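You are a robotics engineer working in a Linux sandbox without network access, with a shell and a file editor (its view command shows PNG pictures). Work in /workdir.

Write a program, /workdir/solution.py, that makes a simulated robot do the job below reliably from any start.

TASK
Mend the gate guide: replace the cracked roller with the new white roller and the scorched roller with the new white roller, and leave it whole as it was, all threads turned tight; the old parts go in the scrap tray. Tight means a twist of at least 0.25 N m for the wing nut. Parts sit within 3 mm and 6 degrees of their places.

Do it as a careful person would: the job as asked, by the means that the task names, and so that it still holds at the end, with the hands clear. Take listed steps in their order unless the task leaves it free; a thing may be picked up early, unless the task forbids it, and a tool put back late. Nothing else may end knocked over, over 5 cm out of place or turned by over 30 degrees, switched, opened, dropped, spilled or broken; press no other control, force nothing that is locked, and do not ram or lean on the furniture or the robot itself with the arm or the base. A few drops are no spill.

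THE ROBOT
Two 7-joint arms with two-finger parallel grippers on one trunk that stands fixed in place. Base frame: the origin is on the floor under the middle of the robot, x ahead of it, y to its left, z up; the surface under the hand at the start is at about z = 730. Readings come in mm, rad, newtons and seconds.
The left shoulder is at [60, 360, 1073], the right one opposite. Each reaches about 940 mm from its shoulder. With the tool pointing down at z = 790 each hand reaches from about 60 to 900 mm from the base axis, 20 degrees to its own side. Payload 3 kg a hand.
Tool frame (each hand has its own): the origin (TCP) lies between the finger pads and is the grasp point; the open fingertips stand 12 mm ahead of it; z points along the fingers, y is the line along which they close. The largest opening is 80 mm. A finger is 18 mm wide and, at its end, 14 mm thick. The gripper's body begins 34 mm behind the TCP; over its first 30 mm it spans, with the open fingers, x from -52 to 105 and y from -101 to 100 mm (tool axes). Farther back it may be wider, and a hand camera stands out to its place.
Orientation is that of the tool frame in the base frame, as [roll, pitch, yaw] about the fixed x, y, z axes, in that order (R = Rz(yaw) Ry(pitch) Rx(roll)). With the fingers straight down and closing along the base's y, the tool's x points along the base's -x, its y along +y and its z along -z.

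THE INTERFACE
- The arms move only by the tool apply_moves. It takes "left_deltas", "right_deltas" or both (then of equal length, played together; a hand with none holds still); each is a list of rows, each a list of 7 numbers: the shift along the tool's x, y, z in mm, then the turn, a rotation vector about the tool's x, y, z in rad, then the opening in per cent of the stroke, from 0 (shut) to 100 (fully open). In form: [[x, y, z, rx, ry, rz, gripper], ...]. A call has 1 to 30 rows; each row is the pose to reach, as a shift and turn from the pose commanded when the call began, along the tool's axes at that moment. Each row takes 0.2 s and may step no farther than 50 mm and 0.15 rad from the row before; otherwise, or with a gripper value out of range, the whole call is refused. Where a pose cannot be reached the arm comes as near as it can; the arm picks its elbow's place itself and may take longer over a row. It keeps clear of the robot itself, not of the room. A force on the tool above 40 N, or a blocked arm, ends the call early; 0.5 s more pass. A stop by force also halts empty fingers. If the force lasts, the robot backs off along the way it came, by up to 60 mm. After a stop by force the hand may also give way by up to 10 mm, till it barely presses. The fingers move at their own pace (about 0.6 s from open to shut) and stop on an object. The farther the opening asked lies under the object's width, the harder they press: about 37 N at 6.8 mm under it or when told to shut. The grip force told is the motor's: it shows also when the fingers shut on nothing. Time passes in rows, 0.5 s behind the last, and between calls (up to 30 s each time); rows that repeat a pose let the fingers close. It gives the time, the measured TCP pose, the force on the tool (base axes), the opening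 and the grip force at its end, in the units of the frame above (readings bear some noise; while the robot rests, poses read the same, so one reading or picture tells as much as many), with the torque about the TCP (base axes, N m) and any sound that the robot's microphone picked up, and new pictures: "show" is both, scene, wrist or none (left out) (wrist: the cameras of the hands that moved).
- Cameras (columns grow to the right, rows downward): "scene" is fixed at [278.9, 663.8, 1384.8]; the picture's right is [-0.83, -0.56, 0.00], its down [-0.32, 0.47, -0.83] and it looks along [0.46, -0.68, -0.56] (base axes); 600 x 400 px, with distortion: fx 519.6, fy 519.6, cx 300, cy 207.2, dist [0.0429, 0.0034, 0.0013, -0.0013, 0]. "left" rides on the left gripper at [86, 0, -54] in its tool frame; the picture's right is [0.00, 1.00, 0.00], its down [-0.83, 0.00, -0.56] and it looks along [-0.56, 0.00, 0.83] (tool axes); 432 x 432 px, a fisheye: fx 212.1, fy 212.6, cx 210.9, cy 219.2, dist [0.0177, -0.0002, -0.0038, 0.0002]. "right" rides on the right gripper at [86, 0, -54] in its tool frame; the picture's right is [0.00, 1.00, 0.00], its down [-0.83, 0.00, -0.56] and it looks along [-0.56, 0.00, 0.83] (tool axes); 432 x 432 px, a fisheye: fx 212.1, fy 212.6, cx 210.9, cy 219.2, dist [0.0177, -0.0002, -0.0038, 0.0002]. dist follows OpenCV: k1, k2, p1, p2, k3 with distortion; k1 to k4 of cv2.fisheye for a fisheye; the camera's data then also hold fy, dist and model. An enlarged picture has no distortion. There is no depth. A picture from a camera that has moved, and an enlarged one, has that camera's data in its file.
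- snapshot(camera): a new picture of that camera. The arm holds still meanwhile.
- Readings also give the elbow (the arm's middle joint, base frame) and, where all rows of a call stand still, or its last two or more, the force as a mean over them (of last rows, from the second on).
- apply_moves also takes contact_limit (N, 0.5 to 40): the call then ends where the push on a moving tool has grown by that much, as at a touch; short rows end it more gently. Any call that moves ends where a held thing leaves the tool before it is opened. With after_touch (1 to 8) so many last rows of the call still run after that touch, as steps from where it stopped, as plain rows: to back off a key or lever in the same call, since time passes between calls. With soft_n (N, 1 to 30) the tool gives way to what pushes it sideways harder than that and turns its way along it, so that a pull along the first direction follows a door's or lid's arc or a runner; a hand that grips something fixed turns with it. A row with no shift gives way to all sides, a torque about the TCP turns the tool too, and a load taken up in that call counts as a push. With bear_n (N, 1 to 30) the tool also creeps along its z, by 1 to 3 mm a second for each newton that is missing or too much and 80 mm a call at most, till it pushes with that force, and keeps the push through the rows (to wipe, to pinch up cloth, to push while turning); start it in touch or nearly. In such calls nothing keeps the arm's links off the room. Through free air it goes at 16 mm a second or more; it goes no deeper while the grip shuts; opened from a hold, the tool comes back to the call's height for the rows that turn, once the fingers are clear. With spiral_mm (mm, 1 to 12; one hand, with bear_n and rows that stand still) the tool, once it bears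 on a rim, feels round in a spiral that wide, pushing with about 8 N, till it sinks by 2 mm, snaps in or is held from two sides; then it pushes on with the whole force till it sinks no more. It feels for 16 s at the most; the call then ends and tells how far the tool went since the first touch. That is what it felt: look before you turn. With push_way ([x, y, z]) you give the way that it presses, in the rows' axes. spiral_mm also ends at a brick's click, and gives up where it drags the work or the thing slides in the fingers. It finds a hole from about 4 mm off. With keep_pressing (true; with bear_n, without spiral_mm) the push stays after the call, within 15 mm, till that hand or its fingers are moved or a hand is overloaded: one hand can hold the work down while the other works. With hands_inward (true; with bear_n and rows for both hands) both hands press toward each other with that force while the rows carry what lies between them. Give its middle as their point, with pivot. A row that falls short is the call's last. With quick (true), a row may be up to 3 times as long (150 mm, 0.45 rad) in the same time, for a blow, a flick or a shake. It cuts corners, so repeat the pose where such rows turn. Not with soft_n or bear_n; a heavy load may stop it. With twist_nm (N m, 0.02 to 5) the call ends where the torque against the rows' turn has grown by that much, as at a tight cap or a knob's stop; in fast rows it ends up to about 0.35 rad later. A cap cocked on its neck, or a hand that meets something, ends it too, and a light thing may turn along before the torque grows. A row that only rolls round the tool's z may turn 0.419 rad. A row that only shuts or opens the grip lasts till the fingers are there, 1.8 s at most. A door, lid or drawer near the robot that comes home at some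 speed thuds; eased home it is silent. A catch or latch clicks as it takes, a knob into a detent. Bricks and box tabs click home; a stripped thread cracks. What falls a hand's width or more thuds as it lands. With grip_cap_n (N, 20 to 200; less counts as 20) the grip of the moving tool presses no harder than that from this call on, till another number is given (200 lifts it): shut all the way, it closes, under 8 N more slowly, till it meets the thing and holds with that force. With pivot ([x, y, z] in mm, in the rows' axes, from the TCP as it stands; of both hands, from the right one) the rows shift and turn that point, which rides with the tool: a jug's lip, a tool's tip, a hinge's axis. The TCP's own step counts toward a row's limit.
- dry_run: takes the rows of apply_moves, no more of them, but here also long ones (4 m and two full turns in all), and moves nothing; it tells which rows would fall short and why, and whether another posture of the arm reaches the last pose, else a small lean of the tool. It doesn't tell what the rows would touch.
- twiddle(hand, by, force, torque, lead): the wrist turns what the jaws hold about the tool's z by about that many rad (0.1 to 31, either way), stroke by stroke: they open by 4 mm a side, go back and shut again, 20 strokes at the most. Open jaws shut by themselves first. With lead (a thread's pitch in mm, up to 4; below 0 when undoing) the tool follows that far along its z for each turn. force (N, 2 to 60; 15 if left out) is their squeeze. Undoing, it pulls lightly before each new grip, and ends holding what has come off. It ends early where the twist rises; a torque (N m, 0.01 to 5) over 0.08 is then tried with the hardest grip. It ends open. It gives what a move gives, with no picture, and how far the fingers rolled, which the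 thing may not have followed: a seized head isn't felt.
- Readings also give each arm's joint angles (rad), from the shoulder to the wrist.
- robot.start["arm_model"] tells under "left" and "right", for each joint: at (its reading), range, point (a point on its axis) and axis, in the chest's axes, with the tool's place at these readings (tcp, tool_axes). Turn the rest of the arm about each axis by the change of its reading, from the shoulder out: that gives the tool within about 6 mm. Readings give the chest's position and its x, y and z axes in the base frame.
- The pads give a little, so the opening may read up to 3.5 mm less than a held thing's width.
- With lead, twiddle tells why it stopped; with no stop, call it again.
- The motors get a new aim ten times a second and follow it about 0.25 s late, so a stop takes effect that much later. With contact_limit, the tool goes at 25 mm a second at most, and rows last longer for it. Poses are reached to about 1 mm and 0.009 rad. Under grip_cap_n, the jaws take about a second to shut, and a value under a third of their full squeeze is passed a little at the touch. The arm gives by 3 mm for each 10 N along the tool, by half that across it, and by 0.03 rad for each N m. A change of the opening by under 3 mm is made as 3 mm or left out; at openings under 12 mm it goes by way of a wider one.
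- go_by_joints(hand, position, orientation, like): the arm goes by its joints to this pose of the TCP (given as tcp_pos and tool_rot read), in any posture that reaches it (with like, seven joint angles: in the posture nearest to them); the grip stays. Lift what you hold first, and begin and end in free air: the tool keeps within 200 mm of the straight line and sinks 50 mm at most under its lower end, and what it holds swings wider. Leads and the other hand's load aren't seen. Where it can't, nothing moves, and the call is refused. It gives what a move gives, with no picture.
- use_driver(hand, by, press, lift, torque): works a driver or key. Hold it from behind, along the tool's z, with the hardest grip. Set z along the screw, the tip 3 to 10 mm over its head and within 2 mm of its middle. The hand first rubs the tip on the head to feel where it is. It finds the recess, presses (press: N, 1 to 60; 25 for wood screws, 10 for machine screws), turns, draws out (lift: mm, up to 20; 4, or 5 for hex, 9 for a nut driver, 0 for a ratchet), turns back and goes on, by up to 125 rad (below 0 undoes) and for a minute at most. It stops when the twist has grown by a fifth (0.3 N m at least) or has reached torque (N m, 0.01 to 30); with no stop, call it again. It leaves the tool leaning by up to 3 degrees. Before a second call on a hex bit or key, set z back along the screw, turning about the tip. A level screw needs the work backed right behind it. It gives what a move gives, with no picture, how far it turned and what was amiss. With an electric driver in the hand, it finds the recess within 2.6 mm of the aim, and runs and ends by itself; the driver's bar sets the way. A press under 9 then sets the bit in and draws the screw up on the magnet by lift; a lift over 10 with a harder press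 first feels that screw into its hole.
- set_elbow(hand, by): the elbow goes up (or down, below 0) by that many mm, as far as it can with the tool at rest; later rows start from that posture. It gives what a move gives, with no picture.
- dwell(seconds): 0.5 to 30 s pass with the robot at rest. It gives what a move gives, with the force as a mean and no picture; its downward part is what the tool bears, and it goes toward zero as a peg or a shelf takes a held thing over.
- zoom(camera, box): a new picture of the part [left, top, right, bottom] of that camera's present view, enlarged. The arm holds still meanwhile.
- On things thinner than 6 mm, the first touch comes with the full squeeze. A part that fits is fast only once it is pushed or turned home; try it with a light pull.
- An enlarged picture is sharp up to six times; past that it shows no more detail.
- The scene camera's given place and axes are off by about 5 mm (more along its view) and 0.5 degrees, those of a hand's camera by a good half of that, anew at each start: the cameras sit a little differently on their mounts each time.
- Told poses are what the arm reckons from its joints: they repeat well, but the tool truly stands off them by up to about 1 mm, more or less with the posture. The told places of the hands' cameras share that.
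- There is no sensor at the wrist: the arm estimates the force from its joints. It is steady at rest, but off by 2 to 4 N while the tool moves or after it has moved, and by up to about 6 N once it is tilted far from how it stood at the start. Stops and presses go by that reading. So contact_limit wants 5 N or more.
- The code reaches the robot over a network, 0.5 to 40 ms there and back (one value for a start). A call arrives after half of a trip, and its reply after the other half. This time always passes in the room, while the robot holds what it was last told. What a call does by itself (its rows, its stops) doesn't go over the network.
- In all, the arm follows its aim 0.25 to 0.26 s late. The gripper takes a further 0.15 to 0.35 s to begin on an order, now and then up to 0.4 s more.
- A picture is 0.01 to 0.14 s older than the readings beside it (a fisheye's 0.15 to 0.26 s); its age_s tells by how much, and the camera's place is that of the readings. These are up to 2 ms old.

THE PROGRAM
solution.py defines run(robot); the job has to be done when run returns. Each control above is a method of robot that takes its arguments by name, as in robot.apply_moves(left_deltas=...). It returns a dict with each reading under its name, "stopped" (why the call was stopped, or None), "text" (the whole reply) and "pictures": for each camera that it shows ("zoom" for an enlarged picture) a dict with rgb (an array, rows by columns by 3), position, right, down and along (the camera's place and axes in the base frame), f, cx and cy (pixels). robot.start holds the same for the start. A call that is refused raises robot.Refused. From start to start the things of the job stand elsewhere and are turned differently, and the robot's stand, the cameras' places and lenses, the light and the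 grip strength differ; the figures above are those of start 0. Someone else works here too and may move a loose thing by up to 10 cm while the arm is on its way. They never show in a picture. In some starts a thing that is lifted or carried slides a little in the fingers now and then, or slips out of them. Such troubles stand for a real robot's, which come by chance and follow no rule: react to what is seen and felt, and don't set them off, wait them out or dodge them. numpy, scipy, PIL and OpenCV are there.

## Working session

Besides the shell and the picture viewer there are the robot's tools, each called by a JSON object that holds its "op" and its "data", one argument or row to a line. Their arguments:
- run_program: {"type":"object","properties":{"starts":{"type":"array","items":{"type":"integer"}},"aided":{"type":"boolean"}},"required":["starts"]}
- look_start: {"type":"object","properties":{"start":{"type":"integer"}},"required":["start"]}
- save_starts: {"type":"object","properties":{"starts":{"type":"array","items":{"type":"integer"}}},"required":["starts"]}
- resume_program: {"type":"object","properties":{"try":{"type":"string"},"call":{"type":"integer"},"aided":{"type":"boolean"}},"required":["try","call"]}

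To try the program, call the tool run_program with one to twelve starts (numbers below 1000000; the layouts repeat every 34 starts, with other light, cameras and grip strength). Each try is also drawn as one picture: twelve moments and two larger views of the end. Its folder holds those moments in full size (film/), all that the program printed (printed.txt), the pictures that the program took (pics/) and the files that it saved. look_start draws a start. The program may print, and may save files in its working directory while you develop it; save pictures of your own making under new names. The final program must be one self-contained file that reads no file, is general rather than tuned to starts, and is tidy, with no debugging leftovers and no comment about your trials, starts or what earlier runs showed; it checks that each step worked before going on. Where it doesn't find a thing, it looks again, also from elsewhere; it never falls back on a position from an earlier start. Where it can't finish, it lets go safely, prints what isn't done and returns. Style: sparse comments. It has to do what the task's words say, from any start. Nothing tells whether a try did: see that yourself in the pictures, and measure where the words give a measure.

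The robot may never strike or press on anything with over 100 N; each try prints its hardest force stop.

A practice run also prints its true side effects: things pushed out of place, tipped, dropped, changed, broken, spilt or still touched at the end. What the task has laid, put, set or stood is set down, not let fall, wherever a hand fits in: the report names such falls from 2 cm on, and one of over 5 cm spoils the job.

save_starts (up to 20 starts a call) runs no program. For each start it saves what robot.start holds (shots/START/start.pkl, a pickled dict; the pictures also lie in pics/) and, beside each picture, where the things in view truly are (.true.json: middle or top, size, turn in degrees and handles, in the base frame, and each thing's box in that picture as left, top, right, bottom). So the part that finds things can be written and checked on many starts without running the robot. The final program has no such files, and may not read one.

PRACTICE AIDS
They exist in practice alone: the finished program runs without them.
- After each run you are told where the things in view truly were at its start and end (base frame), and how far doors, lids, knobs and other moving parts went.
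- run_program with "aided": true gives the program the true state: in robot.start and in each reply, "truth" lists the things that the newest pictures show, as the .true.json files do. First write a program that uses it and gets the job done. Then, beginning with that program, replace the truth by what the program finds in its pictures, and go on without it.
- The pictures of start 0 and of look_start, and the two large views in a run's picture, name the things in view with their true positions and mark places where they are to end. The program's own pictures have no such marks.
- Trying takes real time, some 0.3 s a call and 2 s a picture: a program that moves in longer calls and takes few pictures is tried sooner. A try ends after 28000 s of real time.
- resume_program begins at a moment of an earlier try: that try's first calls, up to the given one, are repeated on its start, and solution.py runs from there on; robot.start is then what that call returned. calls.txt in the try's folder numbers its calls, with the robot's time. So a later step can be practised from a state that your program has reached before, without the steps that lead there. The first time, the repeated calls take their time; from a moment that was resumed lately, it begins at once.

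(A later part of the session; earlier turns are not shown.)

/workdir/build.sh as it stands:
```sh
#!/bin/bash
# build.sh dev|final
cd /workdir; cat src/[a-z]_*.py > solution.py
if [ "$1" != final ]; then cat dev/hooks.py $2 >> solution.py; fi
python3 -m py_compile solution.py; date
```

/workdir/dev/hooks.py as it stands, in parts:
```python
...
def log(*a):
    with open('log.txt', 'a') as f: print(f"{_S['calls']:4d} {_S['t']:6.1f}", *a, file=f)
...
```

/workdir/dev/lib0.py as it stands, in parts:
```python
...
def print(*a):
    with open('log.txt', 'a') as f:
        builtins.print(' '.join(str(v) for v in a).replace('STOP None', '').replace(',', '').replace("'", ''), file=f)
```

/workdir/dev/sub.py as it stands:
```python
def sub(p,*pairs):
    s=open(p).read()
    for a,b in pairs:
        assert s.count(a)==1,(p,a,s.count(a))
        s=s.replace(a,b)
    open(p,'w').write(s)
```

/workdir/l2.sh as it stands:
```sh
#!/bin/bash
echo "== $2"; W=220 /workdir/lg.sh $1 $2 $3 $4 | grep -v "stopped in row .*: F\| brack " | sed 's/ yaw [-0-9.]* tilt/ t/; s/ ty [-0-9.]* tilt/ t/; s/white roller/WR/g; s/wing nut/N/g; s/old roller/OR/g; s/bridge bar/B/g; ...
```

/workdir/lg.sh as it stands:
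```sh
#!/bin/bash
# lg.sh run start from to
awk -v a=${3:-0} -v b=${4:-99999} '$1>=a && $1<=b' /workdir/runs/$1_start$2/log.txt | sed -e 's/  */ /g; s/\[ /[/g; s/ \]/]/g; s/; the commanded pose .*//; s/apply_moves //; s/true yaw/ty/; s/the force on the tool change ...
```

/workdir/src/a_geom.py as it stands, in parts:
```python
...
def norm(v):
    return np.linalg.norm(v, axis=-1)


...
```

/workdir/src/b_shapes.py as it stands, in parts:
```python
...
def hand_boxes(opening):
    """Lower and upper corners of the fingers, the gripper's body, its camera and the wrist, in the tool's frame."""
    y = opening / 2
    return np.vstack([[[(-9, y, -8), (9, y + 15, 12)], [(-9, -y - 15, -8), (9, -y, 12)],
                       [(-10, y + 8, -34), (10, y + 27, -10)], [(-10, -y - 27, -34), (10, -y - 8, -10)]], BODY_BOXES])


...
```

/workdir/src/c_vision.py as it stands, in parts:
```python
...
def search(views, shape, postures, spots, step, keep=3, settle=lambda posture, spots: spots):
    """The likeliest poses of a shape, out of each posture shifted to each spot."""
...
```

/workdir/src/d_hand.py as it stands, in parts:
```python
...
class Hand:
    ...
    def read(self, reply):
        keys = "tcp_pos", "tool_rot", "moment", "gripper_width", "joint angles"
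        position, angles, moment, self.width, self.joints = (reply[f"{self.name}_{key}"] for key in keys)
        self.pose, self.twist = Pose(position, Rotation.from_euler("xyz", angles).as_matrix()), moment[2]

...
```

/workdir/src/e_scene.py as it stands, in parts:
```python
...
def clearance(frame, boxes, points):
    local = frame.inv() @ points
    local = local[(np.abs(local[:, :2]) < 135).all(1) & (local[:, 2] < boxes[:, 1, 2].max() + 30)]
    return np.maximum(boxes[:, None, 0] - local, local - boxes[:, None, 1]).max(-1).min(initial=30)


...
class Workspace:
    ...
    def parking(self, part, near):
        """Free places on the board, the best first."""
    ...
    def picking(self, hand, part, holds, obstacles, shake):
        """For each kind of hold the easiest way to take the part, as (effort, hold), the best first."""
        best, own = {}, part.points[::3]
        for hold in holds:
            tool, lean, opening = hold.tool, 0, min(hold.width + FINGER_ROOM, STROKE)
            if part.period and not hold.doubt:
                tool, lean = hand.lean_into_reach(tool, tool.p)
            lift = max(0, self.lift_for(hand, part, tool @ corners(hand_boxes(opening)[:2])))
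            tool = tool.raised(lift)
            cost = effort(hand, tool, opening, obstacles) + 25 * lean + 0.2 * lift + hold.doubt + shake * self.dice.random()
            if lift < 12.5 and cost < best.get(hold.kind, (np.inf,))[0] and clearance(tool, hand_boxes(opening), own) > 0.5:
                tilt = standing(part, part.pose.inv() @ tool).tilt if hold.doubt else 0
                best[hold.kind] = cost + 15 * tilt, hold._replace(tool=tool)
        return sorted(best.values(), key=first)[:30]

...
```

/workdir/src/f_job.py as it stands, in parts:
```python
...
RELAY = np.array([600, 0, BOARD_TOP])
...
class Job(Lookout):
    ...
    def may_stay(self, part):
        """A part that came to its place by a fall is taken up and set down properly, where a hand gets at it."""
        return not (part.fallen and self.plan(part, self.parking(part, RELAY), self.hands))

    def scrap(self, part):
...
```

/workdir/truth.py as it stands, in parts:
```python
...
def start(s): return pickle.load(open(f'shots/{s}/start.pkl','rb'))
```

```bash
cd /workdir && ./l2.sh 028 21 225 290 | cut -c1-230; cat dev/t_cover.py | head -70
```

```text
== 21
228 sight v51 left False 0.35 scrap tray [739.9 342.8 756.] t 0.0 | ERR [-43.1 12.8 0.] t 0
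228 HUNT scrap tray cpu 68
232 station v53 [739.9 342.8 742.]
238 examine v56 [778.2 319.7 757.] [[783.0, 330.0, 756.0], 0]
238 HUNTED v56 0.84 cpu 73 scrap tray [784.3 329.4 756.2] t 0.0 | ERR [1.3 -0.6 0.2] t 0 on bracket [-237.3 38.1 13.]
240 sight v57 left 0.85 scrap tray [784.6 331.8 757.] t 0.0 | ERR [1.6 1.8 1.] t 0
244 sight v59 left False 0.11 OR [784. 373.4 770.] t 0.0 | ERR [-34. -10.6 1.] t 98
244 HUNT OR cpu 73
248 station v61 [784. 373.4 742.]
254 examine v64 [801.8 382.7 772.] [[818.0, 384.0, 769.0], 98]
254 HUNTED v64 0.75 cpu 77 OR [817.9 384. 770.4] t 98.0 | ERR [-0.1 0. 1.4] t 98 on bracket [-285. 80.9 27.2]
256 sight v65 left 0.86 scrap tray [783. 332. 757.] t 0.1 | ERR [-0. 2. 1.] t 0
260 sight v67 left 0.67 OR [818. 384.2 770.] t 98.0 | ERR [-0. 0.2 1.] t 98
260 pick rough left OR 57.6 [817.4 384.2 770.8] [0. -0. -89.3] s677 cost 43.7 to board 63
263 lower short -0.2 off [0. 0.5 -0.2] w 80.1 s677 None
267 load v68 False 0.09 w 54.6 slid [0. -0. -0.] [0. 0. 0.] OR [581.2 -2. 841.4] t 62.9 | ERR [1.2 3. -0.6] t 55
269 lower short 41.5 off [1.1 0.7 41.5] w 54.7 s565 OR
272 load v69 False 0.10 w 54.6 slid [0. -0. -0.] [0. 0. 0.] OR [581.1 -42.4 839.9] t 63.0 | ERR [2.1 2.6 -1.1] t 55
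274 lower short 41.0 off [-0.7 0.5 41.] w 54.7 s594 OR
277 load v70 False 0.14 w 54.6 slid [0. -0. -0.] [0. 0. 0.] OR [606.1 -143.6 841.3] t 63.0 | ERR [2.1 2.4 -0.7] t 55
279 lower short 52.5 off [1. 1.1 52.5] w 54.6 s671 OR
282 load v71 False 0.06 w 54.6 slid [0. -0. -0.] [0. 0. 0.] OR [613.3 -243.1 840.9] t 62.9 | ERR [3.3 -0.1 -1.1] t 55
284 lower short 41.1 off [-1.4 -1.5 41.1] w 54.7 s671 OR
287 load v72 False 0.05 w 54.6 slid [0. -0. -0.] [0. 0. 0.] OR [592. -294.5 840.8] t 63.0 | ERR [3. -1.5 -1.2] t 56
289 lower short 40.8 off [1.3 0.5 40.8] w 54.7 s676 OR
exec(open('/workdir/dev/rec.py').read())
from multiprocessing import Pool
def one(d):
    V=records(d);rng=np.random.default_rng(int(d.split('start')[1]));out=[]
    L=[r for r in V if 'sight_load' in r['who']]
    for r in [L[i] for i in (0,2,3,4,-1)]:
        j,h,v=scene(r);th=h.load;h.load=None
        for hh in j.hands: hh.floor=h.floor;hh.aim=hh.home
        while 1:
            tilt=th.rests[rng.integers(len(th.rests))]
            if tilt==(.8,0): continue
            P_=th.postures([tilt]);po=P_[rng.integers(len(P_))]
            near=j.bracket if rng.random()<.8 else j.tray
            if isinstance(th,Bar) and rng.random()<.6: po=Pose(R=rot(z=near.pose.yaw+rng.normal()*.08)@rot(x=tilt[0]))@Pose(-5*UP)
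            ok=False
            for _ in range(50):
                th.pose=po.shifted(near.pose@[rng.uniform(-110,110),rng.uniform(-90,90),0]);pts=th.points
                g=j.ground(h,pts,j.supports(th));th.pose=th.pose.raised((g-pts[:,2]).max());pts=th.points
                from scipy.spatial import cKDTree
                if np.ptp(g)<1 and near.gap_to(pts).min()<12 and cKDTree(j.obstacles(th)).query(pts)[0].min()>2.5 and not j.on_posts(th): ok=True;break
            if ok: break
        t0=time.process_time()
        pl=j.plan(th,j.parking(th,RELAY),j.hands)
        s=f"{d[-2:]} {th.name[:8]:8} t{np.degrees(th.pose.tilt):3.0f} {near.name[:3]} gap{near.gap_to(th.middle):4.0f} "
        if pl: s+=f"{pl.hand.name[0]} doubt {pl.hold.doubt:.0f} w{pl.hold.width:.0f} lean{np.degrees(np.arccos(min(1,-pl.hold.tool.R[2,2]))):.0f} ->t{np.degrees(standing(th,th.pose.inv()@pl.hold.tool).tilt):.0f}"
        else:
            o=[x for x in j.shoves(th) if np.isfinite(x[0])];s+=f"SHOVE {len(o)}" if o else f"STUCK {near.pose.inv()@th.middle} {th.middle}"
        out.append(s+f" {time.process_time()-t0:.0f}s")
    return '\n'.join(out)
for l in Pool(2).imap(one,sorted(glob.glob(sys.argv[1]))): print(l)
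```

```bash
cd /workdir && cp -r src old/src4 && python3 - <<'E'
exec(open('dev/sub.py').read())
sub('src/e_scene.py',("""            if lift < 12.5 and cost < best.get(hold.kind, (np.inf,))[0] and clearance(tool, hand_boxes(opening), own) > 0.5:
""","""            gap = np.array([[(-9, -opening / 2, -34), (9, opening / 2, 12)]])
            if (lift < 12.5 and cost < best.get(hold.kind, (np.inf,))[0]
                    and min(clearance(tool, hand_boxes(opening), own), clearance(tool, gap, self.tray.points)) > 0.5):
"""))
sub('src/f_job.py',('''        """A part that came to its place by a fall is taken up and set down properly, where a hand gets at it."""
        return not (part.fallen and self.plan(part, self.parking(part, RELAY), self.hands))
''','''        """A part that came to its place by a fall is taken up and set down again, where a hand gets a proper hold."""
        plan = part.fallen and self.plan(part, self.parking(part, RELAY), self.hands)
        return not plan or plan.hold.doubt > 0
'''))
E
./build.sh dev; awk 'length>130' src/*.py | wc -l;  awk 'length>120' src/*.py | wc -l
```

```text
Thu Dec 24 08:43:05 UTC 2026
4
19
```

{"op": "run_program", "data": {
  "starts": [204,205,206,207,208,209,210,211,212,213,214,215],
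  "aided": true
}}

```text
start 204: the program ran to its end; ended at 906 s after 448 calls; force stops 0; side effects: none; picture: runs/029_start204/film.png
truly, at the start (base frame, mm): guide bracket middle [724.0, 64.0, 794.0], turned -108.0 degrees; white roller middle [805.0, -159.0, 768.0], turned -67.0 degrees; white roller middle [899.0, -249.0, 768.0], turned -64.0 degrees; bridge bar middle [724.0, 64.0, 827.0], turned -108.0 degrees; wing nut middle [740.0, 113.0, 844.0], turned -108.0 degrees; wing nut middle [708.0, 14.0, 844.0], turned -108.0 degrees; cracked roller middle [740.0, 113.0, 794.0], turned -108.0 degrees; scorched roller middle [708.0, 14.0, 794.0], turned -108.0 degrees; scrap tray top [839.0, 306.0, 746.0], turned -91.0 degrees; scrap tray middle [839.0, 306.0, 756.0], turned -91.0 degrees; brown job board middle [753.0, 38.0, 736.0], turned -91.0 degrees
truly, at the end (base frame, mm): guide bracket middle [724.0, 64.0, 794.0], turned -108.0 degrees; white roller middle [740.0, 113.0, 794.0], turned -47.0 degrees; white roller middle [708.0, 14.0, 794.0], turned -49.0 degrees; bridge bar middle [723.0, 64.0, 827.0], turned -108.0 degrees; wing nut middle [740.0, 113.0, 844.0], turned -47.0 degrees; wing nut middle [708.0, 14.0, 844.0], turned -56.0 degrees; cracked roller middle [821.0, 348.0, 772.0], turned -92.0 degrees; scorched roller middle [821.0, 266.0, 772.0], turned -108.0 degrees; scrap tray top [840.0, 306.0, 746.0], turned -91.0 degrees; cloth middle [602.0, -511.0, 741.0], its own corners [[629.0, -551.0, 731.0], [663.0, -452.0, 731.0], [526.0, -430.0, 731.0], [537.0, -571.0, 733.0]], 54% lying open; scrap tray middle [840.0, 306.0, 756.0], turned -91.0 degrees
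The gate guide is mended and the old rollers are in the scrap tray.

start 205: the program ran to its end; ended at 911 s after 460 calls; force stops 0; side effects: none; picture: runs/029_start205/film.png
truly, at the start (base frame, mm): guide bracket middle [731.0, -208.0, 794.0], turned -97.0 degrees; white roller middle [835.0, 205.0, 768.0], turned 79.0 degrees; white roller middle [869.0, -271.0, 768.0], turned -169.0 degrees; bridge bar middle [731.0, -208.0, 827.0], turned -97.0 degrees; wing nut middle [737.0, -156.0, 844.0], turned -97.0 degrees; wing nut middle [724.0, -259.0, 844.0], turned -97.0 degrees; cracked roller middle [737.0, -156.0, 794.0], turned -97.0 degrees; scorched roller middle [724.0, -259.0, 794.0], turned -97.0 degrees; scrap tray top [837.0, 346.0, 746.0], turned -92.0 degrees; brown job board middle [749.0, 79.0, 736.0], turned -92.0 degrees; cloth middle [602.0, -511.0, 741.0], its own corners [[629.0, -551.0, 731.0], [663.0, -452.0, 731.0], [526.0, -430.0, 731.0], [537.0, -571.0, 733.0]], 54% lying open
truly, at the end (base frame, mm): guide bracket middle [732.0, -207.0, 794.0], turned -97.0 degrees; white roller middle [738.0, -155.0, 794.0], turned 73.0 degrees; white roller middle [725.0, -259.0, 794.0], turned -175.0 degrees; bridge bar middle [732.0, -207.0, 827.0], turned -97.0 degrees; wing nut middle [738.0, -156.0, 844.0], turned -13.0 degrees; wing nut middle [725.0, -259.0, 844.0], turned -19.0 degrees; cracked roller middle [839.0, 387.0, 772.0], turned -116.0 degrees; scorched roller middle [820.0, 307.0, 772.0], turned -4.0 degrees; scrap tray top [837.0, 346.0, 746.0], turned -92.0 degrees; cloth middle [602.0, -511.0, 741.0], its own corners [[629.0, -551.0, 731.0], [663.0, -452.0, 731.0], [526.0, -430.0,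 731.0], [537.0, -571.0, 733.0]], 54% lying open; scrap tray middle [837.0, 346.0, 756.0], turned -92.0 degrees
The gate guide is mended and the old rollers are in the scrap tray.

start 206: the program ran to its end; ended at 921 s after 453 calls; force stops 0; side effects: none; picture: runs/029_start206/film.png
truly, at the start (base frame, mm): guide bracket middle [728.0, -158.0, 794.0], turned -80.0 degrees; white roller middle [829.0, -183.0, 768.0], turned -84.0 degrees; white roller middle [788.0, -377.0, 768.0], turned 99.0 degrees; bridge bar middle [728.0, -158.0, 827.0], turned -80.0 degrees; wing nut middle [719.0, -106.0, 844.0], turned -80.0 degrees; wing nut middle [737.0, -209.0, 844.0], turned -80.0 degrees; cracked roller middle [719.0, -106.0, 794.0], turned -80.0 degrees; scorched roller middle [737.0, -209.0, 794.0], turned -80.0 degrees; scrap tray top [830.0, 208.0, 746.0], turned -90.0 degrees
truly, at the end (base frame, mm): guide bracket middle [726.0, -156.0, 794.0], turned -80.0 degrees; white roller middle [717.0, -105.0, 794.0], turned -18.0 degrees; white roller middle [735.0, -208.0, 794.0], turned 112.0 degrees; bridge bar middle [726.0, -156.0, 827.0], turned -81.0 degrees; wing nut middle [718.0, -105.0, 844.0], turned 171.0 degrees; wing nut middle [735.0, -208.0, 844.0], turned 162.0 degrees; cracked roller middle [832.0, 250.0, 772.0], turned -52.0 degrees; scorched roller middle [827.0, 165.0, 772.0], turned 17.0 degrees; scrap tray top [830.0, 208.0, 746.0], turned -90.0 degrees; cloth middle [602.0, -661.0, 741.0], its own corners [[629.0, -701.0, 731.0], [663.0, -602.0, 731.0], [526.0, -580.0, 731.0], [537.0, -721.0, 733.0]], 54% lying open
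The gate guide is mended and the old rollers are in the scrap tray.

start 207: the program ran to its end; ended at 956 s after 474 calls; force stops 0; side effects: none; picture: runs/029_start207/film.png
truly, at the start (base frame, mm): guide bracket middle [788.0, -58.0, 794.0], turned -37.0 degrees; white roller middle [813.0, -270.0, 768.0], turned 69.0 degrees; white roller middle [802.0, -455.0, 768.0], turned 91.0 degrees; bridge bar middle [788.0, -58.0, 827.0], turned -37.0 degrees; wing nut middle [747.0, -27.0, 844.0], turned -37.0 degrees; wing nut middle [830.0, -90.0, 844.0], turned -37.0 degrees; cracked roller middle [747.0, -27.0, 794.0], turned -37.0 degrees; scorched roller middle [830.0, -90.0, 794.0], turned -37.0 degrees; scrap tray top [831.0, 177.0, 746.0], turned -92.0 degrees; cloth middle [602.0, -661.0, 741.0], its own corners [[629.0, -701.0, 731.0], [663.0, -602.0, 731.0], [526.0, -580.0, 731.0], [537.0, -721.0, 733.0]], 54% lying open
truly, at the end (base frame, mm): guide bracket middle [792.0, -53.0, 794.0], turned -36.0 degrees; white roller middle [750.0, -22.0, 794.0], turned 83.0 degrees; white roller middle [835.0, -83.0, 794.0], turned 114.0 degrees; bridge bar middle [792.0, -52.0, 827.0], turned -36.0 degrees; wing nut middle [750.0, -23.0, 844.0], turned 171.0 degrees; wing nut middle [834.0, -84.0, 844.0], turned 9.0 degrees; cracked roller middle [834.0, 219.0, 772.0], turned 3.0 degrees; scorched roller middle [813.0, 138.0, 772.0], turned -46.0 degrees; scrap tray top [831.0, 178.0, 746.0], turned -92.0 degrees; cloth middle [602.0, -661.0, 741.0], its own corners [[629.0, -701.0, 731.0], [663.0, -602.0, 731.0], [526.0, -580.0, 731.0], [537.0, -721.0, 733.0]], 54% lying open
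The gate guide is mended and the old rollers are in the scrap tray.

start 208: the program ran to its end; ended at 978 s after 479 calls; force stops 0; side effects: none; picture: runs/029_start208/film.png
truly, at the start (base frame, mm): guide bracket middle [677.0, -145.0, 794.0], turned -72.0 degrees; white roller middle [878.0, -131.0, 768.0], turned -19.0 degrees; white roller middle [876.0, -259.0, 768.0], turned 122.0 degrees; bridge bar middle [677.0, -145.0, 827.0], turned -72.0 degrees; wing nut middle [661.0, -95.0, 844.0], turned -72.0 degrees; wing nut middle [693.0, -194.0, 844.0], turned -72.0 degrees; cracked roller middle [661.0, -95.0, 794.0], turned -72.0 degrees; scorched roller middle [693.0, -194.0, 794.0], turned -72.0 degrees; scrap tray top [792.0, 342.0, 746.0], turned -90.0 degrees; brown job board middle [712.0, 72.0, 736.0], turned -90.0 degrees
truly, at the end (base frame, mm): guide bracket middle [676.0, -145.0, 794.0], turned -72.0 degrees; white roller middle [660.0, -96.0, 794.0], turned -7.0 degrees; white roller middle [692.0, -195.0, 794.0], turned 153.0 degrees; bridge bar middle [676.0, -145.0, 827.0], turned -72.0 degrees; wing nut middle [660.0, -95.0, 844.0], turned 114.0 degrees; wing nut middle [692.0, -194.0, 844.0], turned -11.0 degrees; cracked roller middle [792.0, 384.0, 772.0], turned -31.0 degrees; scorched roller middle [791.0, 300.0, 772.0], turned 23.0 degrees; scrap tray top [792.0, 342.0, 746.0], turned -90.0 degrees; cloth middle [552.0, -511.0, 741.0], its own corners [[579.0, -551.0, 731.0], [613.0, -452.0, 731.0], [476.0, -430.0, 731.0], [487.0, -571.0, 733.0]], 54% lying open; scrap tray middle [792.0, 342.0, 756.0], turned -90.0 degrees
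The gate guide is mended and the old rollers are in the scrap tray.

start 209: the program ran to its end; ended at 961 s after 479 calls; force stops 0; side effects: none; picture: runs/029_start209/film.png
truly, at the start (base frame, mm): guide bracket middle [673.0, -118.0, 794.0], turned -120.0 degrees; white roller middle [836.0, -138.0, 768.0], turned -179.0 degrees; white roller middle [772.0, -290.0, 768.0], turned 177.0 degrees; bridge bar middle [673.0, -118.0, 827.0], turned -120.0 degrees; wing nut middle [699.0, -73.0, 844.0], turned -120.0 degrees; wing nut middle [647.0, -163.0, 844.0], turned -120.0 degrees; cracked roller middle [699.0, -73.0, 794.0], turned -120.0 degrees; scorched roller middle [647.0, -163.0, 794.0], turned -120.0 degrees; scrap tray top [779.0, 261.0, 746.0], turned -89.0 degrees; brown job board middle [701.0, -10.0, 736.0], turned -89.0 degrees; scrap tray middle [779.0, 261.0, 756.0], turned -89.0 degrees
truly, at the end (base frame, mm): guide bracket middle [674.0, -118.0, 794.0], turned -120.0 degrees; white roller middle [700.0, -73.0, 794.0], turned 170.0 degrees; white roller middle [648.0, -163.0, 794.0], turned -166.0 degrees; bridge bar middle [674.0, -119.0, 827.0], turned -120.0 degrees; wing nut middle [700.0, -73.0, 844.0], turned 175.0 degrees; wing nut middle [648.0, -163.0, 844.0], turned 173.0 degrees; cracked roller middle [779.0, 302.0, 772.0], turned -95.0 degrees; scorched roller middle [777.0, 220.0, 772.0], turned -100.0 degrees; scrap tray top [779.0, 261.0, 746.0], turned -89.0 degrees; cloth middle [552.0, -611.0, 741.0], its own corners [[579.0, -651.0, 731.0], [613.0, -552.0, 731.0], [476.0, -530.0, 731.0], [487.0, -671.0, 733.0]], 54% lying open; scrap tray middle [779.0, 261.0, 756.0], turned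 -89.0 degrees
the bridge bar slipped out of the fingers
The gate guide is mended and the old rollers are in the scrap tray.

start 210: the program ran to its end; ended at 930 s after 456 calls; force stops 0; side effects: none; picture: runs/029_start210/film.png
truly, at the start (base frame, mm): guide bracket middle [670.0, -81.0, 794.0], turned -58.0 degrees; white roller middle [827.0, -15.0, 768.0], turned 105.0 degrees; white roller middle [759.0, -313.0, 768.0], turned -45.0 degrees; bridge bar middle [670.0, -81.0, 827.0], turned -58.0 degrees; wing nut middle [642.0, -37.0, 844.0], turned -58.0 degrees; wing nut middle [697.0, -125.0, 844.0], turned -58.0 degrees; cracked roller middle [642.0, -37.0, 794.0], turned -58.0 degrees; scorched roller middle [697.0, -125.0, 794.0], turned -58.0 degrees; scrap tray top [793.0, 280.0, 746.0], turned -90.0 degrees; cloth middle [552.0, -561.0, 741.0], its own corners [[579.0, -601.0, 731.0], [613.0, -502.0, 731.0], [476.0, -480.0, 731.0], [487.0, -621.0, 733.0]], 54% lying open; scrap tray middle [793.0, 280.0, 756.0], turned -90.0 degrees; brown job board middle [713.0, 10.0, 736.0], turned -90.0 degrees
truly, at the end (base frame, mm): guide bracket middle [671.0, -81.0, 794.0], turned -58.0 degrees; white roller middle [642.0, -37.0, 794.0], turned 101.0 degrees; white roller middle [699.0, -125.0, 794.0], turned -40.0 degrees; bridge bar middle [670.0, -82.0, 827.0], turned -58.0 degrees; wing nut middle [643.0, -37.0, 844.0], turned 115.0 degrees; wing nut middle [698.0, -125.0, 844.0], turned -16.0 degrees; cracked roller middle [795.0, 323.0, 772.0], turned -20.0 degrees; scorched roller middle [792.0, 240.0, 772.0], turned -85.0 degrees; scrap tray top [793.0, 280.0, 746.0], turned -90.0 degrees; cloth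 middle [552.0, -561.0, 741.0], its own corners [[579.0, -601.0, 731.0], [613.0, -502.0, 731.0], [476.0, -480.0, 731.0], [487.0, -621.0, 733.0]], 54% lying open; scrap tray middle [793.0, 280.0, 756.0], turned -90.0 degrees
The gate guide is mended and the old rollers are in the scrap tray.

start 211: the program ran to its end; ended at 934 s after 467 calls; force stops 0; side effects: none; picture: runs/029_start211/film.png
truly, at the start (base frame, mm): guide bracket middle [788.0, -68.0, 794.0], turned -87.0 degrees; white roller middle [684.0, -181.0, 768.0], turned 128.0 degrees; white roller middle [762.0, -306.0, 768.0], turned -114.0 degrees; bridge bar middle [788.0, -68.0, 827.0], turned -87.0 degrees; wing nut middle [786.0, -16.0, 844.0], turned -87.0 degrees; wing nut middle [791.0, -119.0, 844.0], turned -87.0 degrees; cracked roller middle [786.0, -16.0, 794.0], turned -87.0 degrees; scorched roller middle [791.0, -119.0, 794.0], turned -87.0 degrees; scrap tray top [780.0, 262.0, 746.0], turned -92.0 degrees; scrap tray middle [780.0, 262.0, 756.0], turned -92.0 degrees; brown job board middle [690.0, -5.0, 736.0], turned -92.0 degrees
truly, at the end (base frame, mm): guide bracket middle [791.0, -68.0, 794.0], turned -88.0 degrees; white roller middle [789.0, -16.0, 794.0], turned 140.0 degrees; white roller middle [794.0, -120.0, 794.0], turned -95.0 degrees; bridge bar middle [791.0, -69.0, 827.0], turned -88.0 degrees; wing nut middle [789.0, -16.0, 844.0], turned 170.0 degrees; wing nut middle [793.0, -120.0, 844.0], turned 169.0 degrees; cracked roller middle [782.0, 302.0, 772.0], turned -3.0 degrees; scorched roller middle [778.0, 218.0, 772.0], turned 5.0 degrees; scrap tray top [780.0, 262.0, 746.0], turned -92.0 degrees; cloth middle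 [552.0, -561.0, 741.0], its own corners [[579.0, -601.0, 731.0], [613.0, -502.0, 731.0], [476.0, -480.0, 731.0], [487.0, -621.0, 733.0]], 54% lying open; scrap tray middle [780.0, 262.0, 756.0], turned -92.0 degrees
the wing nut slipped out of the fingers
The gate guide is mended and the old rollers are in the scrap tray.

start 212: the program ran to its end; ended at 999 s after 502 calls; force stops 0; side effects: none; picture: runs/029_start212/film.png
truly, at the start (base frame, mm): guide bracket middle [731.0, 87.0, 794.0], turned -113.0 degrees; white roller middle [769.0, -116.0, 768.0], turned 175.0 degrees; white roller middle [815.0, -224.0, 768.0], turned -68.0 degrees; bridge bar middle [731.0, 87.0, 827.0], turned -113.0 degrees; wing nut middle [751.0, 135.0, 844.0], turned -113.0 degrees; wing nut middle [711.0, 39.0, 844.0], turned -113.0 degrees; cracked roller middle [751.0, 135.0, 794.0], turned -113.0 degrees; scorched roller middle [711.0, 39.0, 794.0], turned -113.0 degrees; scrap tray top [839.0, 367.0, 746.0], turned -90.0 degrees
truly, at the end (base frame, mm): guide bracket middle [730.0, 86.0, 794.0], turned -113.0 degrees; white roller middle [750.0, 135.0, 794.0], turned -122.0 degrees; white roller middle [710.0, 38.0, 794.0], turned -76.0 degrees; bridge bar middle [730.0, 86.0, 827.0], turned -113.0 degrees; wing nut middle [750.0, 134.0, 844.0], turned 129.0 degrees; wing nut middle [710.0, 38.0, 844.0], turned -56.0 degrees; cracked roller middle [819.0, 407.0, 772.0], turned -87.0 degrees; scorched roller middle [822.0, 327.0, 772.0], turned -118.0 degrees; scrap tray top [839.0, 367.0, 746.0], turned -90.0 degrees; cloth middle [602.0, -511.0, 741.0], its own corners [[629.0, -551.0, 731.0], [663.0, -452.0, 731.0], [526.0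, -430.0, 731.0], [537.0, -571.0, 733.0]], 54% lying open; scrap tray middle [839.0, 367.0, 756.0], turned -90.0 degrees
the white roller slipped out of the fingers
The gate guide is mended and the old rollers are in the scrap tray.

start 213: the program ran to its end; ended at 911 s after 452 calls; force stops 0; side effects: none; picture: runs/029_start213/film.png
truly, at the start (base frame, mm): guide bracket middle [702.0, -38.0, 794.0], turned -120.0 degrees; white roller middle [677.0, -233.0, 768.0], turned -61.0 degrees; white roller middle [850.0, -300.0, 768.0], turned -16.0 degrees; bridge bar middle [702.0, -38.0, 827.0], turned -120.0 degrees; wing nut middle [728.0, 7.0, 844.0], turned -120.0 degrees; wing nut middle [676.0, -84.0, 844.0], turned -120.0 degrees; cracked roller middle [728.0, 7.0, 794.0], turned -120.0 degrees; scorched roller middle [676.0, -84.0, 794.0], turned -120.0 degrees; scrap tray top [791.0, 210.0, 746.0], turned -90.0 degrees; scrap tray middle [791.0, 210.0, 756.0], turned -90.0 degrees; brown job board middle [711.0, -60.0, 736.0], turned -90.0 degrees
truly, at the end (base frame, mm): guide bracket middle [702.0, -39.0, 794.0], turned -119.0 degrees; white roller middle [677.0, -84.0, 794.0], turned -53.0 degrees; white roller middle [728.0, 6.0, 794.0], turned 16.0 degrees; bridge bar middle [703.0, -38.0, 827.0], turned -119.0 degrees; wing nut middle [728.0, 6.0, 844.0], turned -176.0 degrees; wing nut middle [677.0, -84.0, 844.0], turned 119.0 degrees; cracked roller middle [791.0, 251.0, 772.0], turned -104.0 degrees; scorched roller middle [792.0, 169.0, 772.0], turned -136.0 degrees; scrap tray top [791.0, 210.0, 746.0], turned -90.0 degrees; cloth middle [552.0, -611.0, 741.0], its own corners [[579.0, -651.0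, 731.0], [613.0, -552.0, 731.0], [476.0, -530.0, 731.0], [487.0, -671.0, 733.0]], 54% lying open
The gate guide is mended and the old rollers are in the scrap tray.

start 214: the program ran to its end; ended at 923 s after 448 calls; force stops 0; side effects: none; picture: runs/029_start214/film.png
truly, at the start (base frame, mm): guide bracket middle [682.0, -276.0, 794.0], turned -67.0 degrees; white roller middle [755.0, -34.0, 768.0], turned -72.0 degrees; white roller middle [733.0, -421.0, 768.0], turned -170.0 degrees; bridge bar middle [682.0, -276.0, 827.0], turned -67.0 degrees; wing nut middle [662.0, -228.0, 844.0], turned -67.0 degrees; wing nut middle [702.0, -324.0, 844.0], turned -67.0 degrees; cracked roller middle [662.0, -228.0, 794.0], turned -67.0 degrees; scorched roller middle [702.0, -324.0, 794.0], turned -67.0 degrees; scrap tray top [782.0, 168.0, 746.0], turned -89.0 degrees; scrap tray middle [782.0, 168.0, 756.0], turned -89.0 degrees; cloth middle [552.0, -661.0, 741.0], its own corners [[579.0, -701.0, 731.0], [613.0, -602.0, 731.0], [476.0, -580.0, 731.0], [487.0, -721.0, 733.0]], 54% lying open; brown job board middle [707.0, -103.0, 736.0], turned -89.0 degrees
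truly, at the end (base frame, mm): guide bracket middle [680.0, -278.0, 794.0], turned -68.0 degrees; white roller middle [660.0, -231.0, 794.0], turned -91.0 degrees; white roller middle [699.0, -327.0, 794.0], turned -153.0 degrees; bridge bar middle [680.0, -279.0, 827.0], turned -68.0 degrees; wing nut middle [660.0, -230.0, 844.0], turned -12.0 degrees; wing nut middle [700.0, -326.0, 844.0], turned -30.0 degrees; cracked roller middle [780.0, 209.0, 772.0], turned -75.0 degrees; scorched roller middle [764.0, 126.0, 772.0], turned 20.0 degrees; scrap tray top [782.0, 168.0, 746.0], turned -89.0 degrees; cloth middle [552.0, -661.0, 741.0], its own corners [[579.0, -701.0, 731.0], [613.0, -602.0, 731.0], [476.0, -580.0, 731.0], [487.0, -721.0, 733.0]], 54% lying open
The gate guide is mended and the old rollers are in the scrap tray.

start 215: the program ran to its end; ended at 944 s after 466 calls; force stops 0; side effects: none; picture: runs/029_start215/film.png
truly, at the start (base frame, mm): guide bracket middle [743.0, -23.0, 794.0], turned -73.0 degrees; white roller middle [874.0, 112.0, 768.0], turned -163.0 degrees; white roller middle [940.0, -253.0, 768.0], turned 147.0 degrees; bridge bar middle [743.0, -23.0, 827.0], turned -73.0 degrees; wing nut middle [727.0, 27.0, 844.0], turned -73.0 degrees; wing nut middle [758.0, -73.0, 844.0], turned -73.0 degrees; cracked roller middle [727.0, 27.0, 794.0], turned -73.0 degrees; scorched roller middle [758.0, -73.0, 794.0], turned -73.0 degrees; scrap tray top [855.0, 338.0, 746.0], turned -87.0 degrees; scrap tray middle [855.0, 338.0, 756.0], turned -87.0 degrees; brown job board middle [789.0, 64.0, 736.0], turned -87.0 degrees; cloth middle [652.0, -461.0, 741.0], its own corners [[679.0,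 -501.0, 731.0], [713.0, -402.0, 731.0], [576.0, -380.0, 731.0], [587.0, -521.0, 733.0]], 54% lying open
truly, at the end (base frame, mm): guide bracket middle [742.0, -23.0, 794.0], turned -73.0 degrees; white roller middle [726.0, 27.0, 794.0], turned -177.0 degrees; white roller middle [757.0, -73.0, 794.0], turned 166.0 degrees; bridge bar middle [742.0, -24.0, 827.0], turned -73.0 degrees; wing nut middle [727.0, 27.0, 844.0], turned -56.0 degrees; wing nut middle [757.0, -73.0, 844.0], turned -9.0 degrees; cracked roller middle [834.0, 378.0, 772.0], turned -43.0 degrees; scorched roller middle [857.0, 298.0, 772.0], turned -77.0 degrees; scrap tray top [855.0, 338.0, 746.0], turned -87.0 degrees; cloth middle [652.0, -461.0, 741.0], its own corners [[679.0, -501.0, 731.0], [713.0, -402.0, 731.0], [576.0, -380.0, 731.0], [587.0, -521.0, 733.0]], 54% lying open; scrap tray middle [855.0, 338.0, 756.0], turned -87.0 degrees
The gate guide is mended and the old rollers are in the scrap tray.
```

```bash
cd /workdir; python3 dev/summ.py 029 | cut -c1-600
```

```text
204 |0 fl0.0 fl0.9 |1 u p |2 u p |3 p |4 p p |5 p p |6 p |7 p T0.06:0.54,0.69 |8 p T0.00:0.62,0.65 |9 |10 
205 |0 fl0.8 fl0.1 |1 u p |2 u p |3 p 163:slid[0,0,3][0,-1,0] |4 p 186:slid[2,0,4][0,1,0] p |5 p p p |6 p |7 p T-0.01:0.45,0.64 |8 p T-0.03:0.5,0.56 |9 |10 
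206 |0 fl1.0 fl0.5 |1 u p |2 u p |3 p |4 p p |5 p p |6 p 286:short23.6 |7 p T0.11:0.92,0.98 |8 p T0.09:0.61,0.74 |9 |10 
207 |0 fl1.0 fl1.0 |1 u p |2 u p |3 p |4 p p |5 p p p |6 p |7 p F0.06:-0.13,-0.08 T0.06:0.63,0.87 |8 p T0.06:0.54,0.7 drift[3, 3, 2] |9 |10 win0.58 loa0.58 old0.58
208 |0 fl1.0 fl0.5 |1 u p |2 u p |3 p 169:slid[2,0,8][0,0,0] |4 p p 209:!the_right_forearm_leant_on_so 209:short8.8 210:!the_right_forearm_leant_on_so 211:!the_right_forearm_leant_on_so pickFalse p |5 p p |6 p |7 p T-0.02:0.52,0.64 |8 p T-0.01:0.53,0.61 |9 |10 
209 |0 fl0.6 fl0.0 |1 u p |2 u p |3 p |4 p 205:HUNT-roller st ex t0 p |5 p p |6 p 295:!the_held_thing_left_the_tool; p |7 p T-0.01:0.55,0.59 |8 p T0.03:0.54,0.64 |9 |10 win0.58 loa0.56
210 |0 fl1.0 fl0.6 |1 u p |2 u p |3 p |4 p p |5 p p |6 p |7 p T0.17:0.75,0.99 |8 p F0.12:0.23,0.39 T0.12:0.78,1.05 |9 |10 
211 |0 fl0.5 fl1.0 |1 u p |2 u p |3 p |4 p p |5 p p |6 p |7 p 307:short2.0 350:!the_held_thing_left_the_tool; T-0.10:0.7,0.74 |8 p 375:!the_held_thing_left_the_tool; p T-0.10:0.45,0.62 |9 |10 loa0.57
212 |0 fl0.1 fl1.0 |1 u p |2 u p |3 p |4 p 203:HUNT-roller st ex t0 p 230:short12.1 236:short2.0 drift[-4, -1, 0] |5 p p 286:HUNT-roller st ex t0 p |6 p drift[2, -1, 0] |7 p F0.10:0.16,0.36 T0.10:0.57,0.84 |8 p T0.12:0.71,0.78 |9 |10 
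213 |0 fl0.0 fl0.4 |1 u p |2 u p |3 p |4 p p 216:short2.2 |5 p p 263:short2.2 |6 p |7 p T0.01:0.59,0.63 |8 p T0.08:0.59,0.72 |9 |10 
214 |0 fl0.5 fl0.6 |1 u p |2 u p 147:slid[-4,1,2][0,3,0] |3 p |4 p p |5 p p |6 p |7 p T-0.09:0.53,0.57 |8 p T0.01:0.51,0.7 |9 |10 win0.55 loa0.52
215 |0 fl0.6 fl0.7 |1 u p |2 u p |3 p |4 p p |5 p p |6 p |7 p T0.11:0.65,0.79 |8 367:HUNT-nut st ex t0 p T0.15:0.69,0.81 |9 |10 
```

```bash
cd /workdir && awk '$1>=200 && $1<=222' runs/029_start208/log.txt | cut -c1-330; awk '$1>=200 && $1<=222' runs/029_start208/joints.txt | cut -d' ' -f1,9-15,19-21,25-27; grep -l "leant" runs/*/log.txt; ls runs/029_start208 runs/029_start208/film; cat shots/4/pics/*scene*.true.json 2>/dev/null | head -c 3000
```

```text
 200  444.7   sight v41 left True 0.82 old roller [791.8 384.3 773.6] yaw -28.8 tilt 0.1 | ERR [-0.2  0.3  1.6] true yaw -31.0 tilt 0
 206  455.6   sight v43 right True 0.80 white roller [ 876.6 -130.9  768.7] yaw -0.5 tilt 0.1 | ERR [-1.4  0.1  0.7] true yaw -19.0 tilt 0
 206  455.6   pick - right white roller 39.5 [ 876.6 -130.9  792.2] [ -0.2 -35.5  -0.5] stretch 679 cost 4.6 to bracket 0
 209  464.7    ! apply_moves the right forearm leant on something, up to 29 N
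 209  464.7   lower short 8.8 off [2.5 1.7 8.8] w 62.0 stretch 679 None
 210  465.6    ! apply_moves the right forearm leant on something, up to 26 N
 211  467.8    ! apply_moves the right forearm leant on something, up to 24 N
 211  467.8   pick False 62.0
 215  470.1   sight v45 right True 0.75 white roller [ 876.2 -130.9  769.1] yaw -0.5 tilt 0.1 | ERR [-1.8  0.1  1.1] true yaw -19.0 tilt 0
 220  476.4   sight v47 right True 0.84 white roller [ 874.8 -258.7  769.3] yaw -0.5 tilt 0.1 | ERR [-1.2  0.3  1.3] true yaw 122.0 tilt 0
201 -0.279 0.108 -0.07 2.126 0.01 0.906 -0.356 584.6 -550.1 1000.2 170.1 -397.0 1377.9
202 0.246 1.08 0.04 1.087 -0.075 0.527 0.061 879.4 -132.1 853.6 367.0 -279.0 1148.9
204 0.105 1.101 0.264 1.08 -0.389 0.548 -1.101 879.0 -131.2 853.4 374.0 -306.1 1145.0
205 0.103 1.101 0.265 1.079 -0.386 0.55 -1.1 879.6 -131.5 853.9 374.0 -306.1 1145.0
207 0.44 1.049 -0.23 1.241 -0.072 0.284 0.45 876.1 -131.0 854.8 351.9 -243.1 1160.9
208 0.433 1.173 -0.234 1.161 -0.066 0.243 0.469 876.4 -131.3 800.7 361.0 -242.1 1122.1
209 0.435 1.189 -0.239 1.138 -0.065 0.239 0.478 879.1 -129.2 801.0 361.1 -241.9 1117.1
210 0.435 1.187 -0.239 1.14 -0.065 0.237 0.478 879.1 -129.2 801.1 361.1 -241.9 1117.1
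211 0.442 1.054 -0.234 1.234 -0.07 0.284 0.454 876.7 -130.3 853.9 351.9 -242.9 1159.1
213 0.269 1.038 -0.009 1.215 -0.49 0.319 -0.607 876.8 -130.6 854.8 363.0 -277.1 1162.1
214 0.276 1.04 -0.016 1.215 -0.49 0.323 -0.597 876.4 -130.5 854.3 363.0 -276.1 1162.1
216 0.101 0.827 0.028 1.281 -0.028 0.857 0.01 837.8 -265.4 912.5 347.0 -328.9 1226.0
218 -0.058 0.843 0.255 1.279 -0.244 0.869 -1.183 837.7 -265.8 912.7 350.0 -355.7 1224.0
219 -0.058 0.843 0.253 1.279 -0.243 0.869 -1.18 837.7 -265.8 912.6 350.0 -355.7 1224.0
221 -0.326 0.108 -0.021 2.126 0.002 0.906 -0.351 584.5 -549.9 1000.0 168.9 -399.0 1377.8
222 -0.326 0.108 -0.021 2.126 0.002 0.906 -0.351 584.5 -550.0 1000.0 168.9 -399.0 1377.8
runs/018_start4/log.txt
runs/022_start4/log.txt
runs/029_start208/log.txt
runs/029_start208:
calls.txt
film
film.png
joints.txt
log.txt
pics
printed.txt
solution.py
views.pkl

runs/029_start208/film:
00_0s.png
01_49s.png
02_95s.png
03_120s.png
04_176s.png
05_223s.png
06_316s.png
07_394s.png
08_549s.png
09_679s.png
10_886s.png
11_978s.png
{"time_s": 0.0, "things": [{"name": "guide bracket", "centre": [677.0, -145.0, 794.0], "size": [190.0, 80.0, 104.0], "yaw": -72.0, "tilt": 0, "foot_top_z": [742.0, 846.0], "box": [307, 147, 342, 211]}, {"name": "white roller", "centre": [878.0, -131.0, 768.0], "size": [52.0, 52.0, 52.0], "yaw": -19.0, "tilt": 0, "foot_top_z": [742.0, 794.0], "box": [247, 163, 264, 186]}, {"name": "white roller", "centre": [876.0, -259.0, 768.0], "size": [52.0, 52.0, 52.0], "yaw": 122.0, "tilt": 0, "foot_top_z": [742.0, 794.0], "box": [261, 140, 278, 161]}, {"name": "bridge bar", "centre": [677.0, -145.0, 827.0], "size": [160.0, 32.0, 10.0], "yaw": -72.0, "tilt": 0, "foot_top_z": [822.0, 832.0], "box": [316, 146, 333, 184]}, {"name": "wing nut", "centre": [661.0, -96.0, 844.0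], "size": [49.0, 22.0, 24.0], "yaw": -72.0, "tilt": 0, "foot_top_z": [832.0, 856.0], "box": [322, 162, 331, 176]}, {"name": "wing nut", "centre": [693.0, -195.0, 844.0], "size": [49.0, 22.0, 24.0], "yaw": -72.0, "tilt": 0, "foot_top_z": [832.0, 856.0], "box": [318, 141, 326, 154]}, {"name": "cracked roller", "centre": [661.0, -96.0, 794.0], "size": [52.0, 52.0, 52.0], "yaw": -72.0, "tilt": 0, "foot_top_z": [768.0, 820.0], "box": [316, 176, 335, 199]}, {"name": "scorched roller", "centre": [693.0, -195.0, 794.0], "size": [52.0, 52.0, 52.0], "yaw": -72.0, "tilt": 0, "foot_top_z": [768.0, 820.0], "box": [312, 154, 329, 176]}, {"name": "scrap tray", "top": [792.0, 342.0, 746.0], "size": [160.0, 120.0], "yaw": -90.0}, {"name": "cloth", "centre": [552.0, -511.0, 741.0], "corners": [[483.0, -586.0, 733.0], [593.0, -577.0, 736.0], [613.0, -452.0, 731.0], [476.0, -430.0, 731.0]], "top_z": 769.0, "own_corners": [[579.0, -551.0, 731.0], [613.0, -452.0, 731.0], [476.0, -430.0, 731.0], [487.0, -571.0, 733.0]], "lies_open": 0.54, "box": [390, 122, 408, 148]}, {"name": "brown job board", "centre": [712.0, 72.0, 736.0], "size": [860.0, 400.0, 12.0], "yaw": -90.0, "tilt": 0, "foot_top_z": [730.0, 742.0], "box": [119, 139, 388, 418]}]}
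```

View /workdir/runs/029_start208/film.png

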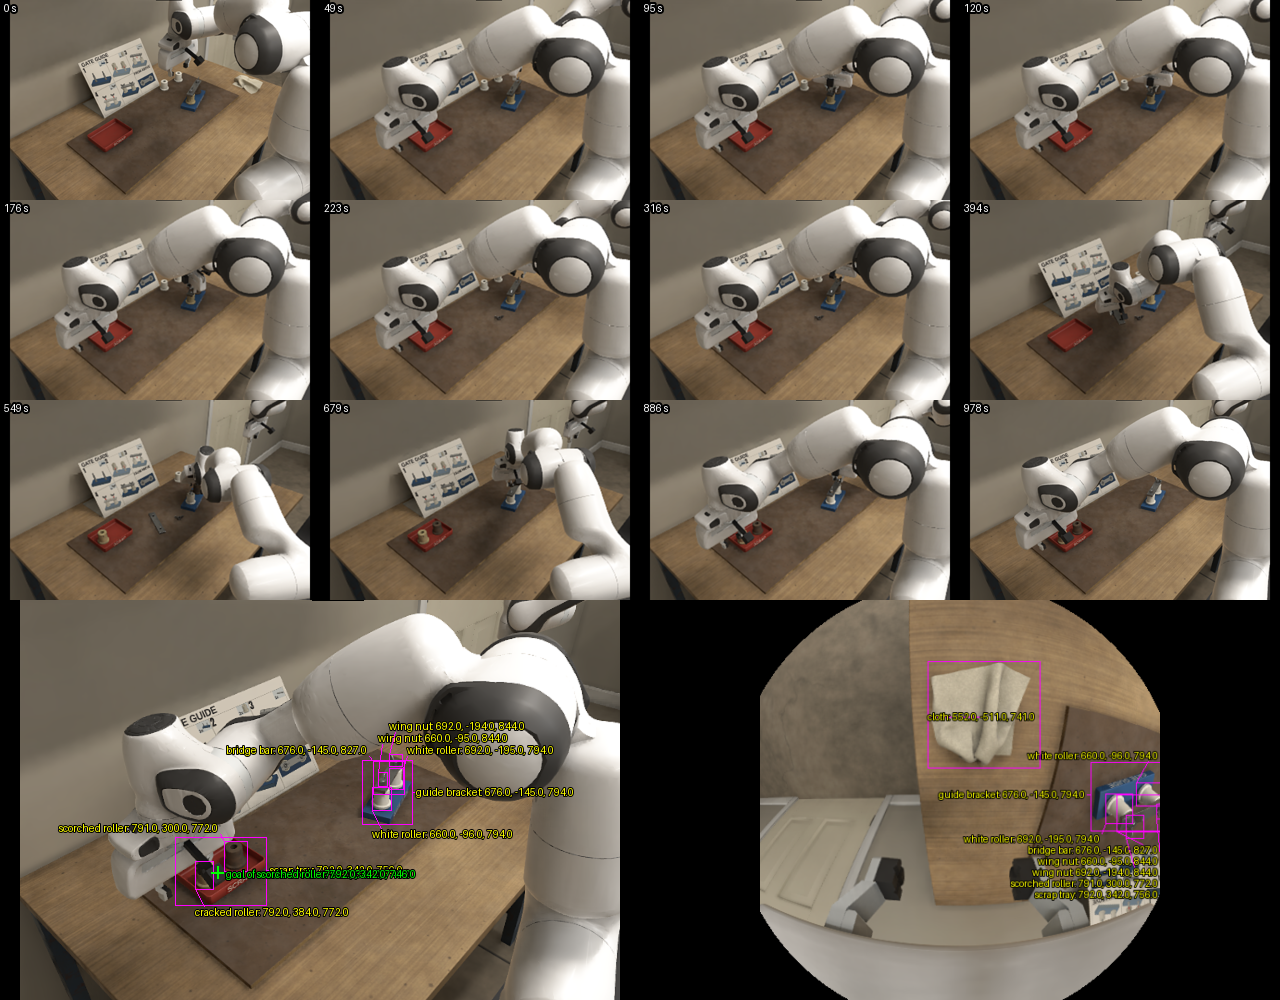

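```bash
cd /workdir && cat > dev/wrist.py <<'E'
import pickle,glob,re,sys,numpy as np
from scipy.spatial.transform import Rotation as Ro
np.set_printoptions(precision=2,suppress=True,linewidth=200)
s=pickle.load(open('shots/4/start.pkl','rb'))
def fk(name,q):
    m=s['arm_model'][name];P=np.array(m['point'],float)+s['chest position'];A=np.array(m['axis'],float);T=np.array(m['tcp'],float)+s['chest position']
    for i in range(7):
        R=Ro.from_rotvec(A[i]*(q[i]-m['at'][i])).as_matrix();c=P[i].copy()
        P[i+1:]=(P[i+1:]-c)@R.T+c;A[i+1:]=A[i+1:]@R.T;T=R@(T-c)+c
    return P,A,T
out=[]
for d in sorted(glob.glob(sys.argv[1])):
    try: J=np.loadtxt(d+'/joints.txt')
    except Exception: continue
    B=[(int(l.split()[0]),*map(float,m.group(1).split()[:2]),float(m.group(2))) for l in open(d+'/log.txt') for m in [re.search(r'(?:brack|calib) .* bracket \[([^\]]*)\] yaw (\S+)',l)] if m]
    best=[]
    for r in J:
        b=[x for x in B if x[0]<=r[0]]
        if not b: continue
        _,x,y,a=b[-1];a=np.radians(a)
        studs=np.array([[x+k*52*np.cos(a),y+k*52*np.sin(a),846] for k in(-1,1)])
        for n,q in(('left',r[1:8]),('right',r[8:15])):
            P,A,T=fk(n,q);W=P[5]
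            if W[2]>990: continue
            for st in studs:
                v=st-W;t=v@A[5];rad=np.linalg.norm(v-t*A[5])
                if abs(t)<150: best.append((round(rad),round(t),int(r[0]),n,W.round(),A[5].round(2),T.round()))
    best.sort(key=lambda b:b[0])
    for b in best[:2]:
        if b[0]<115: print(d[5:],*b)
E
python3 dev/wrist.py 'runs/02[2-9]_*'; grep -h leant runs/018_start4/log.txt runs/022_start4/log.txt
```

```text
027_start13 62 142 400 right [ 719. -237.  909.] [-0.29  0.96 -0.02] [ 904. -184.  792.]
027_start13 62 141 401 right [ 719. -236.  909.] [-0.29  0.96 -0.02] [ 904. -183.  792.]
027_start4 53 74 245 right [ 687. -155.  909.] [-0.22  0.96 -0.16] [ 876. -131.  790.]
027_start4 54 75 244 right [ 687. -155.  910.] [-0.22  0.96 -0.16] [ 876. -131.  791.]
028_start11 96 -124 247 left [690. 167. 911.] [0.34 0.93 0.11] [874. 114. 793.]
028_start11 97 -124 246 left [690. 167. 911.] [0.34 0.93 0.11] [874. 114. 793.]
028_start17 76 74 287 right [ 727. -296.  911.] [-0.25  0.95 -0.17] [ 916. -268.  791.]
028_start17 77 74 286 right [ 728. -296.  912.] [-0.25  0.95 -0.17] [ 916. -268.  793.]
029_start208 51 99 209 right [ 694. -169.  921.] [-0.37  0.89 -0.27] [ 879. -129.  800.]
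029_start208 52 99 210 right [ 694. -169.  922.] [-0.37  0.89 -0.27] [ 880. -129.  801.]
029_start209 100 28 223 right [ 683. -118.  939.] [-0.37  0.92  0.08] [835. -44. 790.]
029_start209 101 28 224 right [ 684. -118.  940.] [-0.37  0.92  0.08] [836. -44. 792.]
029_start210 80 -97 208 left [655.  70. 910.] [ 0.38  0.92 -0.1 ] [827. -13. 792.]
029_start210 80 -97 209 left [655.  70. 910.] [ 0.38  0.92 -0.1 ] [827. -13. 792.]
029_start215 96 -125 207 left [690. 166. 910.] [0.33 0.94 0.09] [875. 113. 793.]
029_start215 97 -124 206 left [690. 166. 911.] [0.33 0.94 0.09] [874. 113. 794.]
 208  457.6    ! apply_moves the right forearm leant on something, up to 5 N
 209  459.0    ! apply_moves the right forearm leant on something, up to 12 N
 213  464.2    ! apply_moves the right forearm leant on something, up to 5 N
 214  465.7    ! apply_moves the right forearm leant on something, up to 6 N
```

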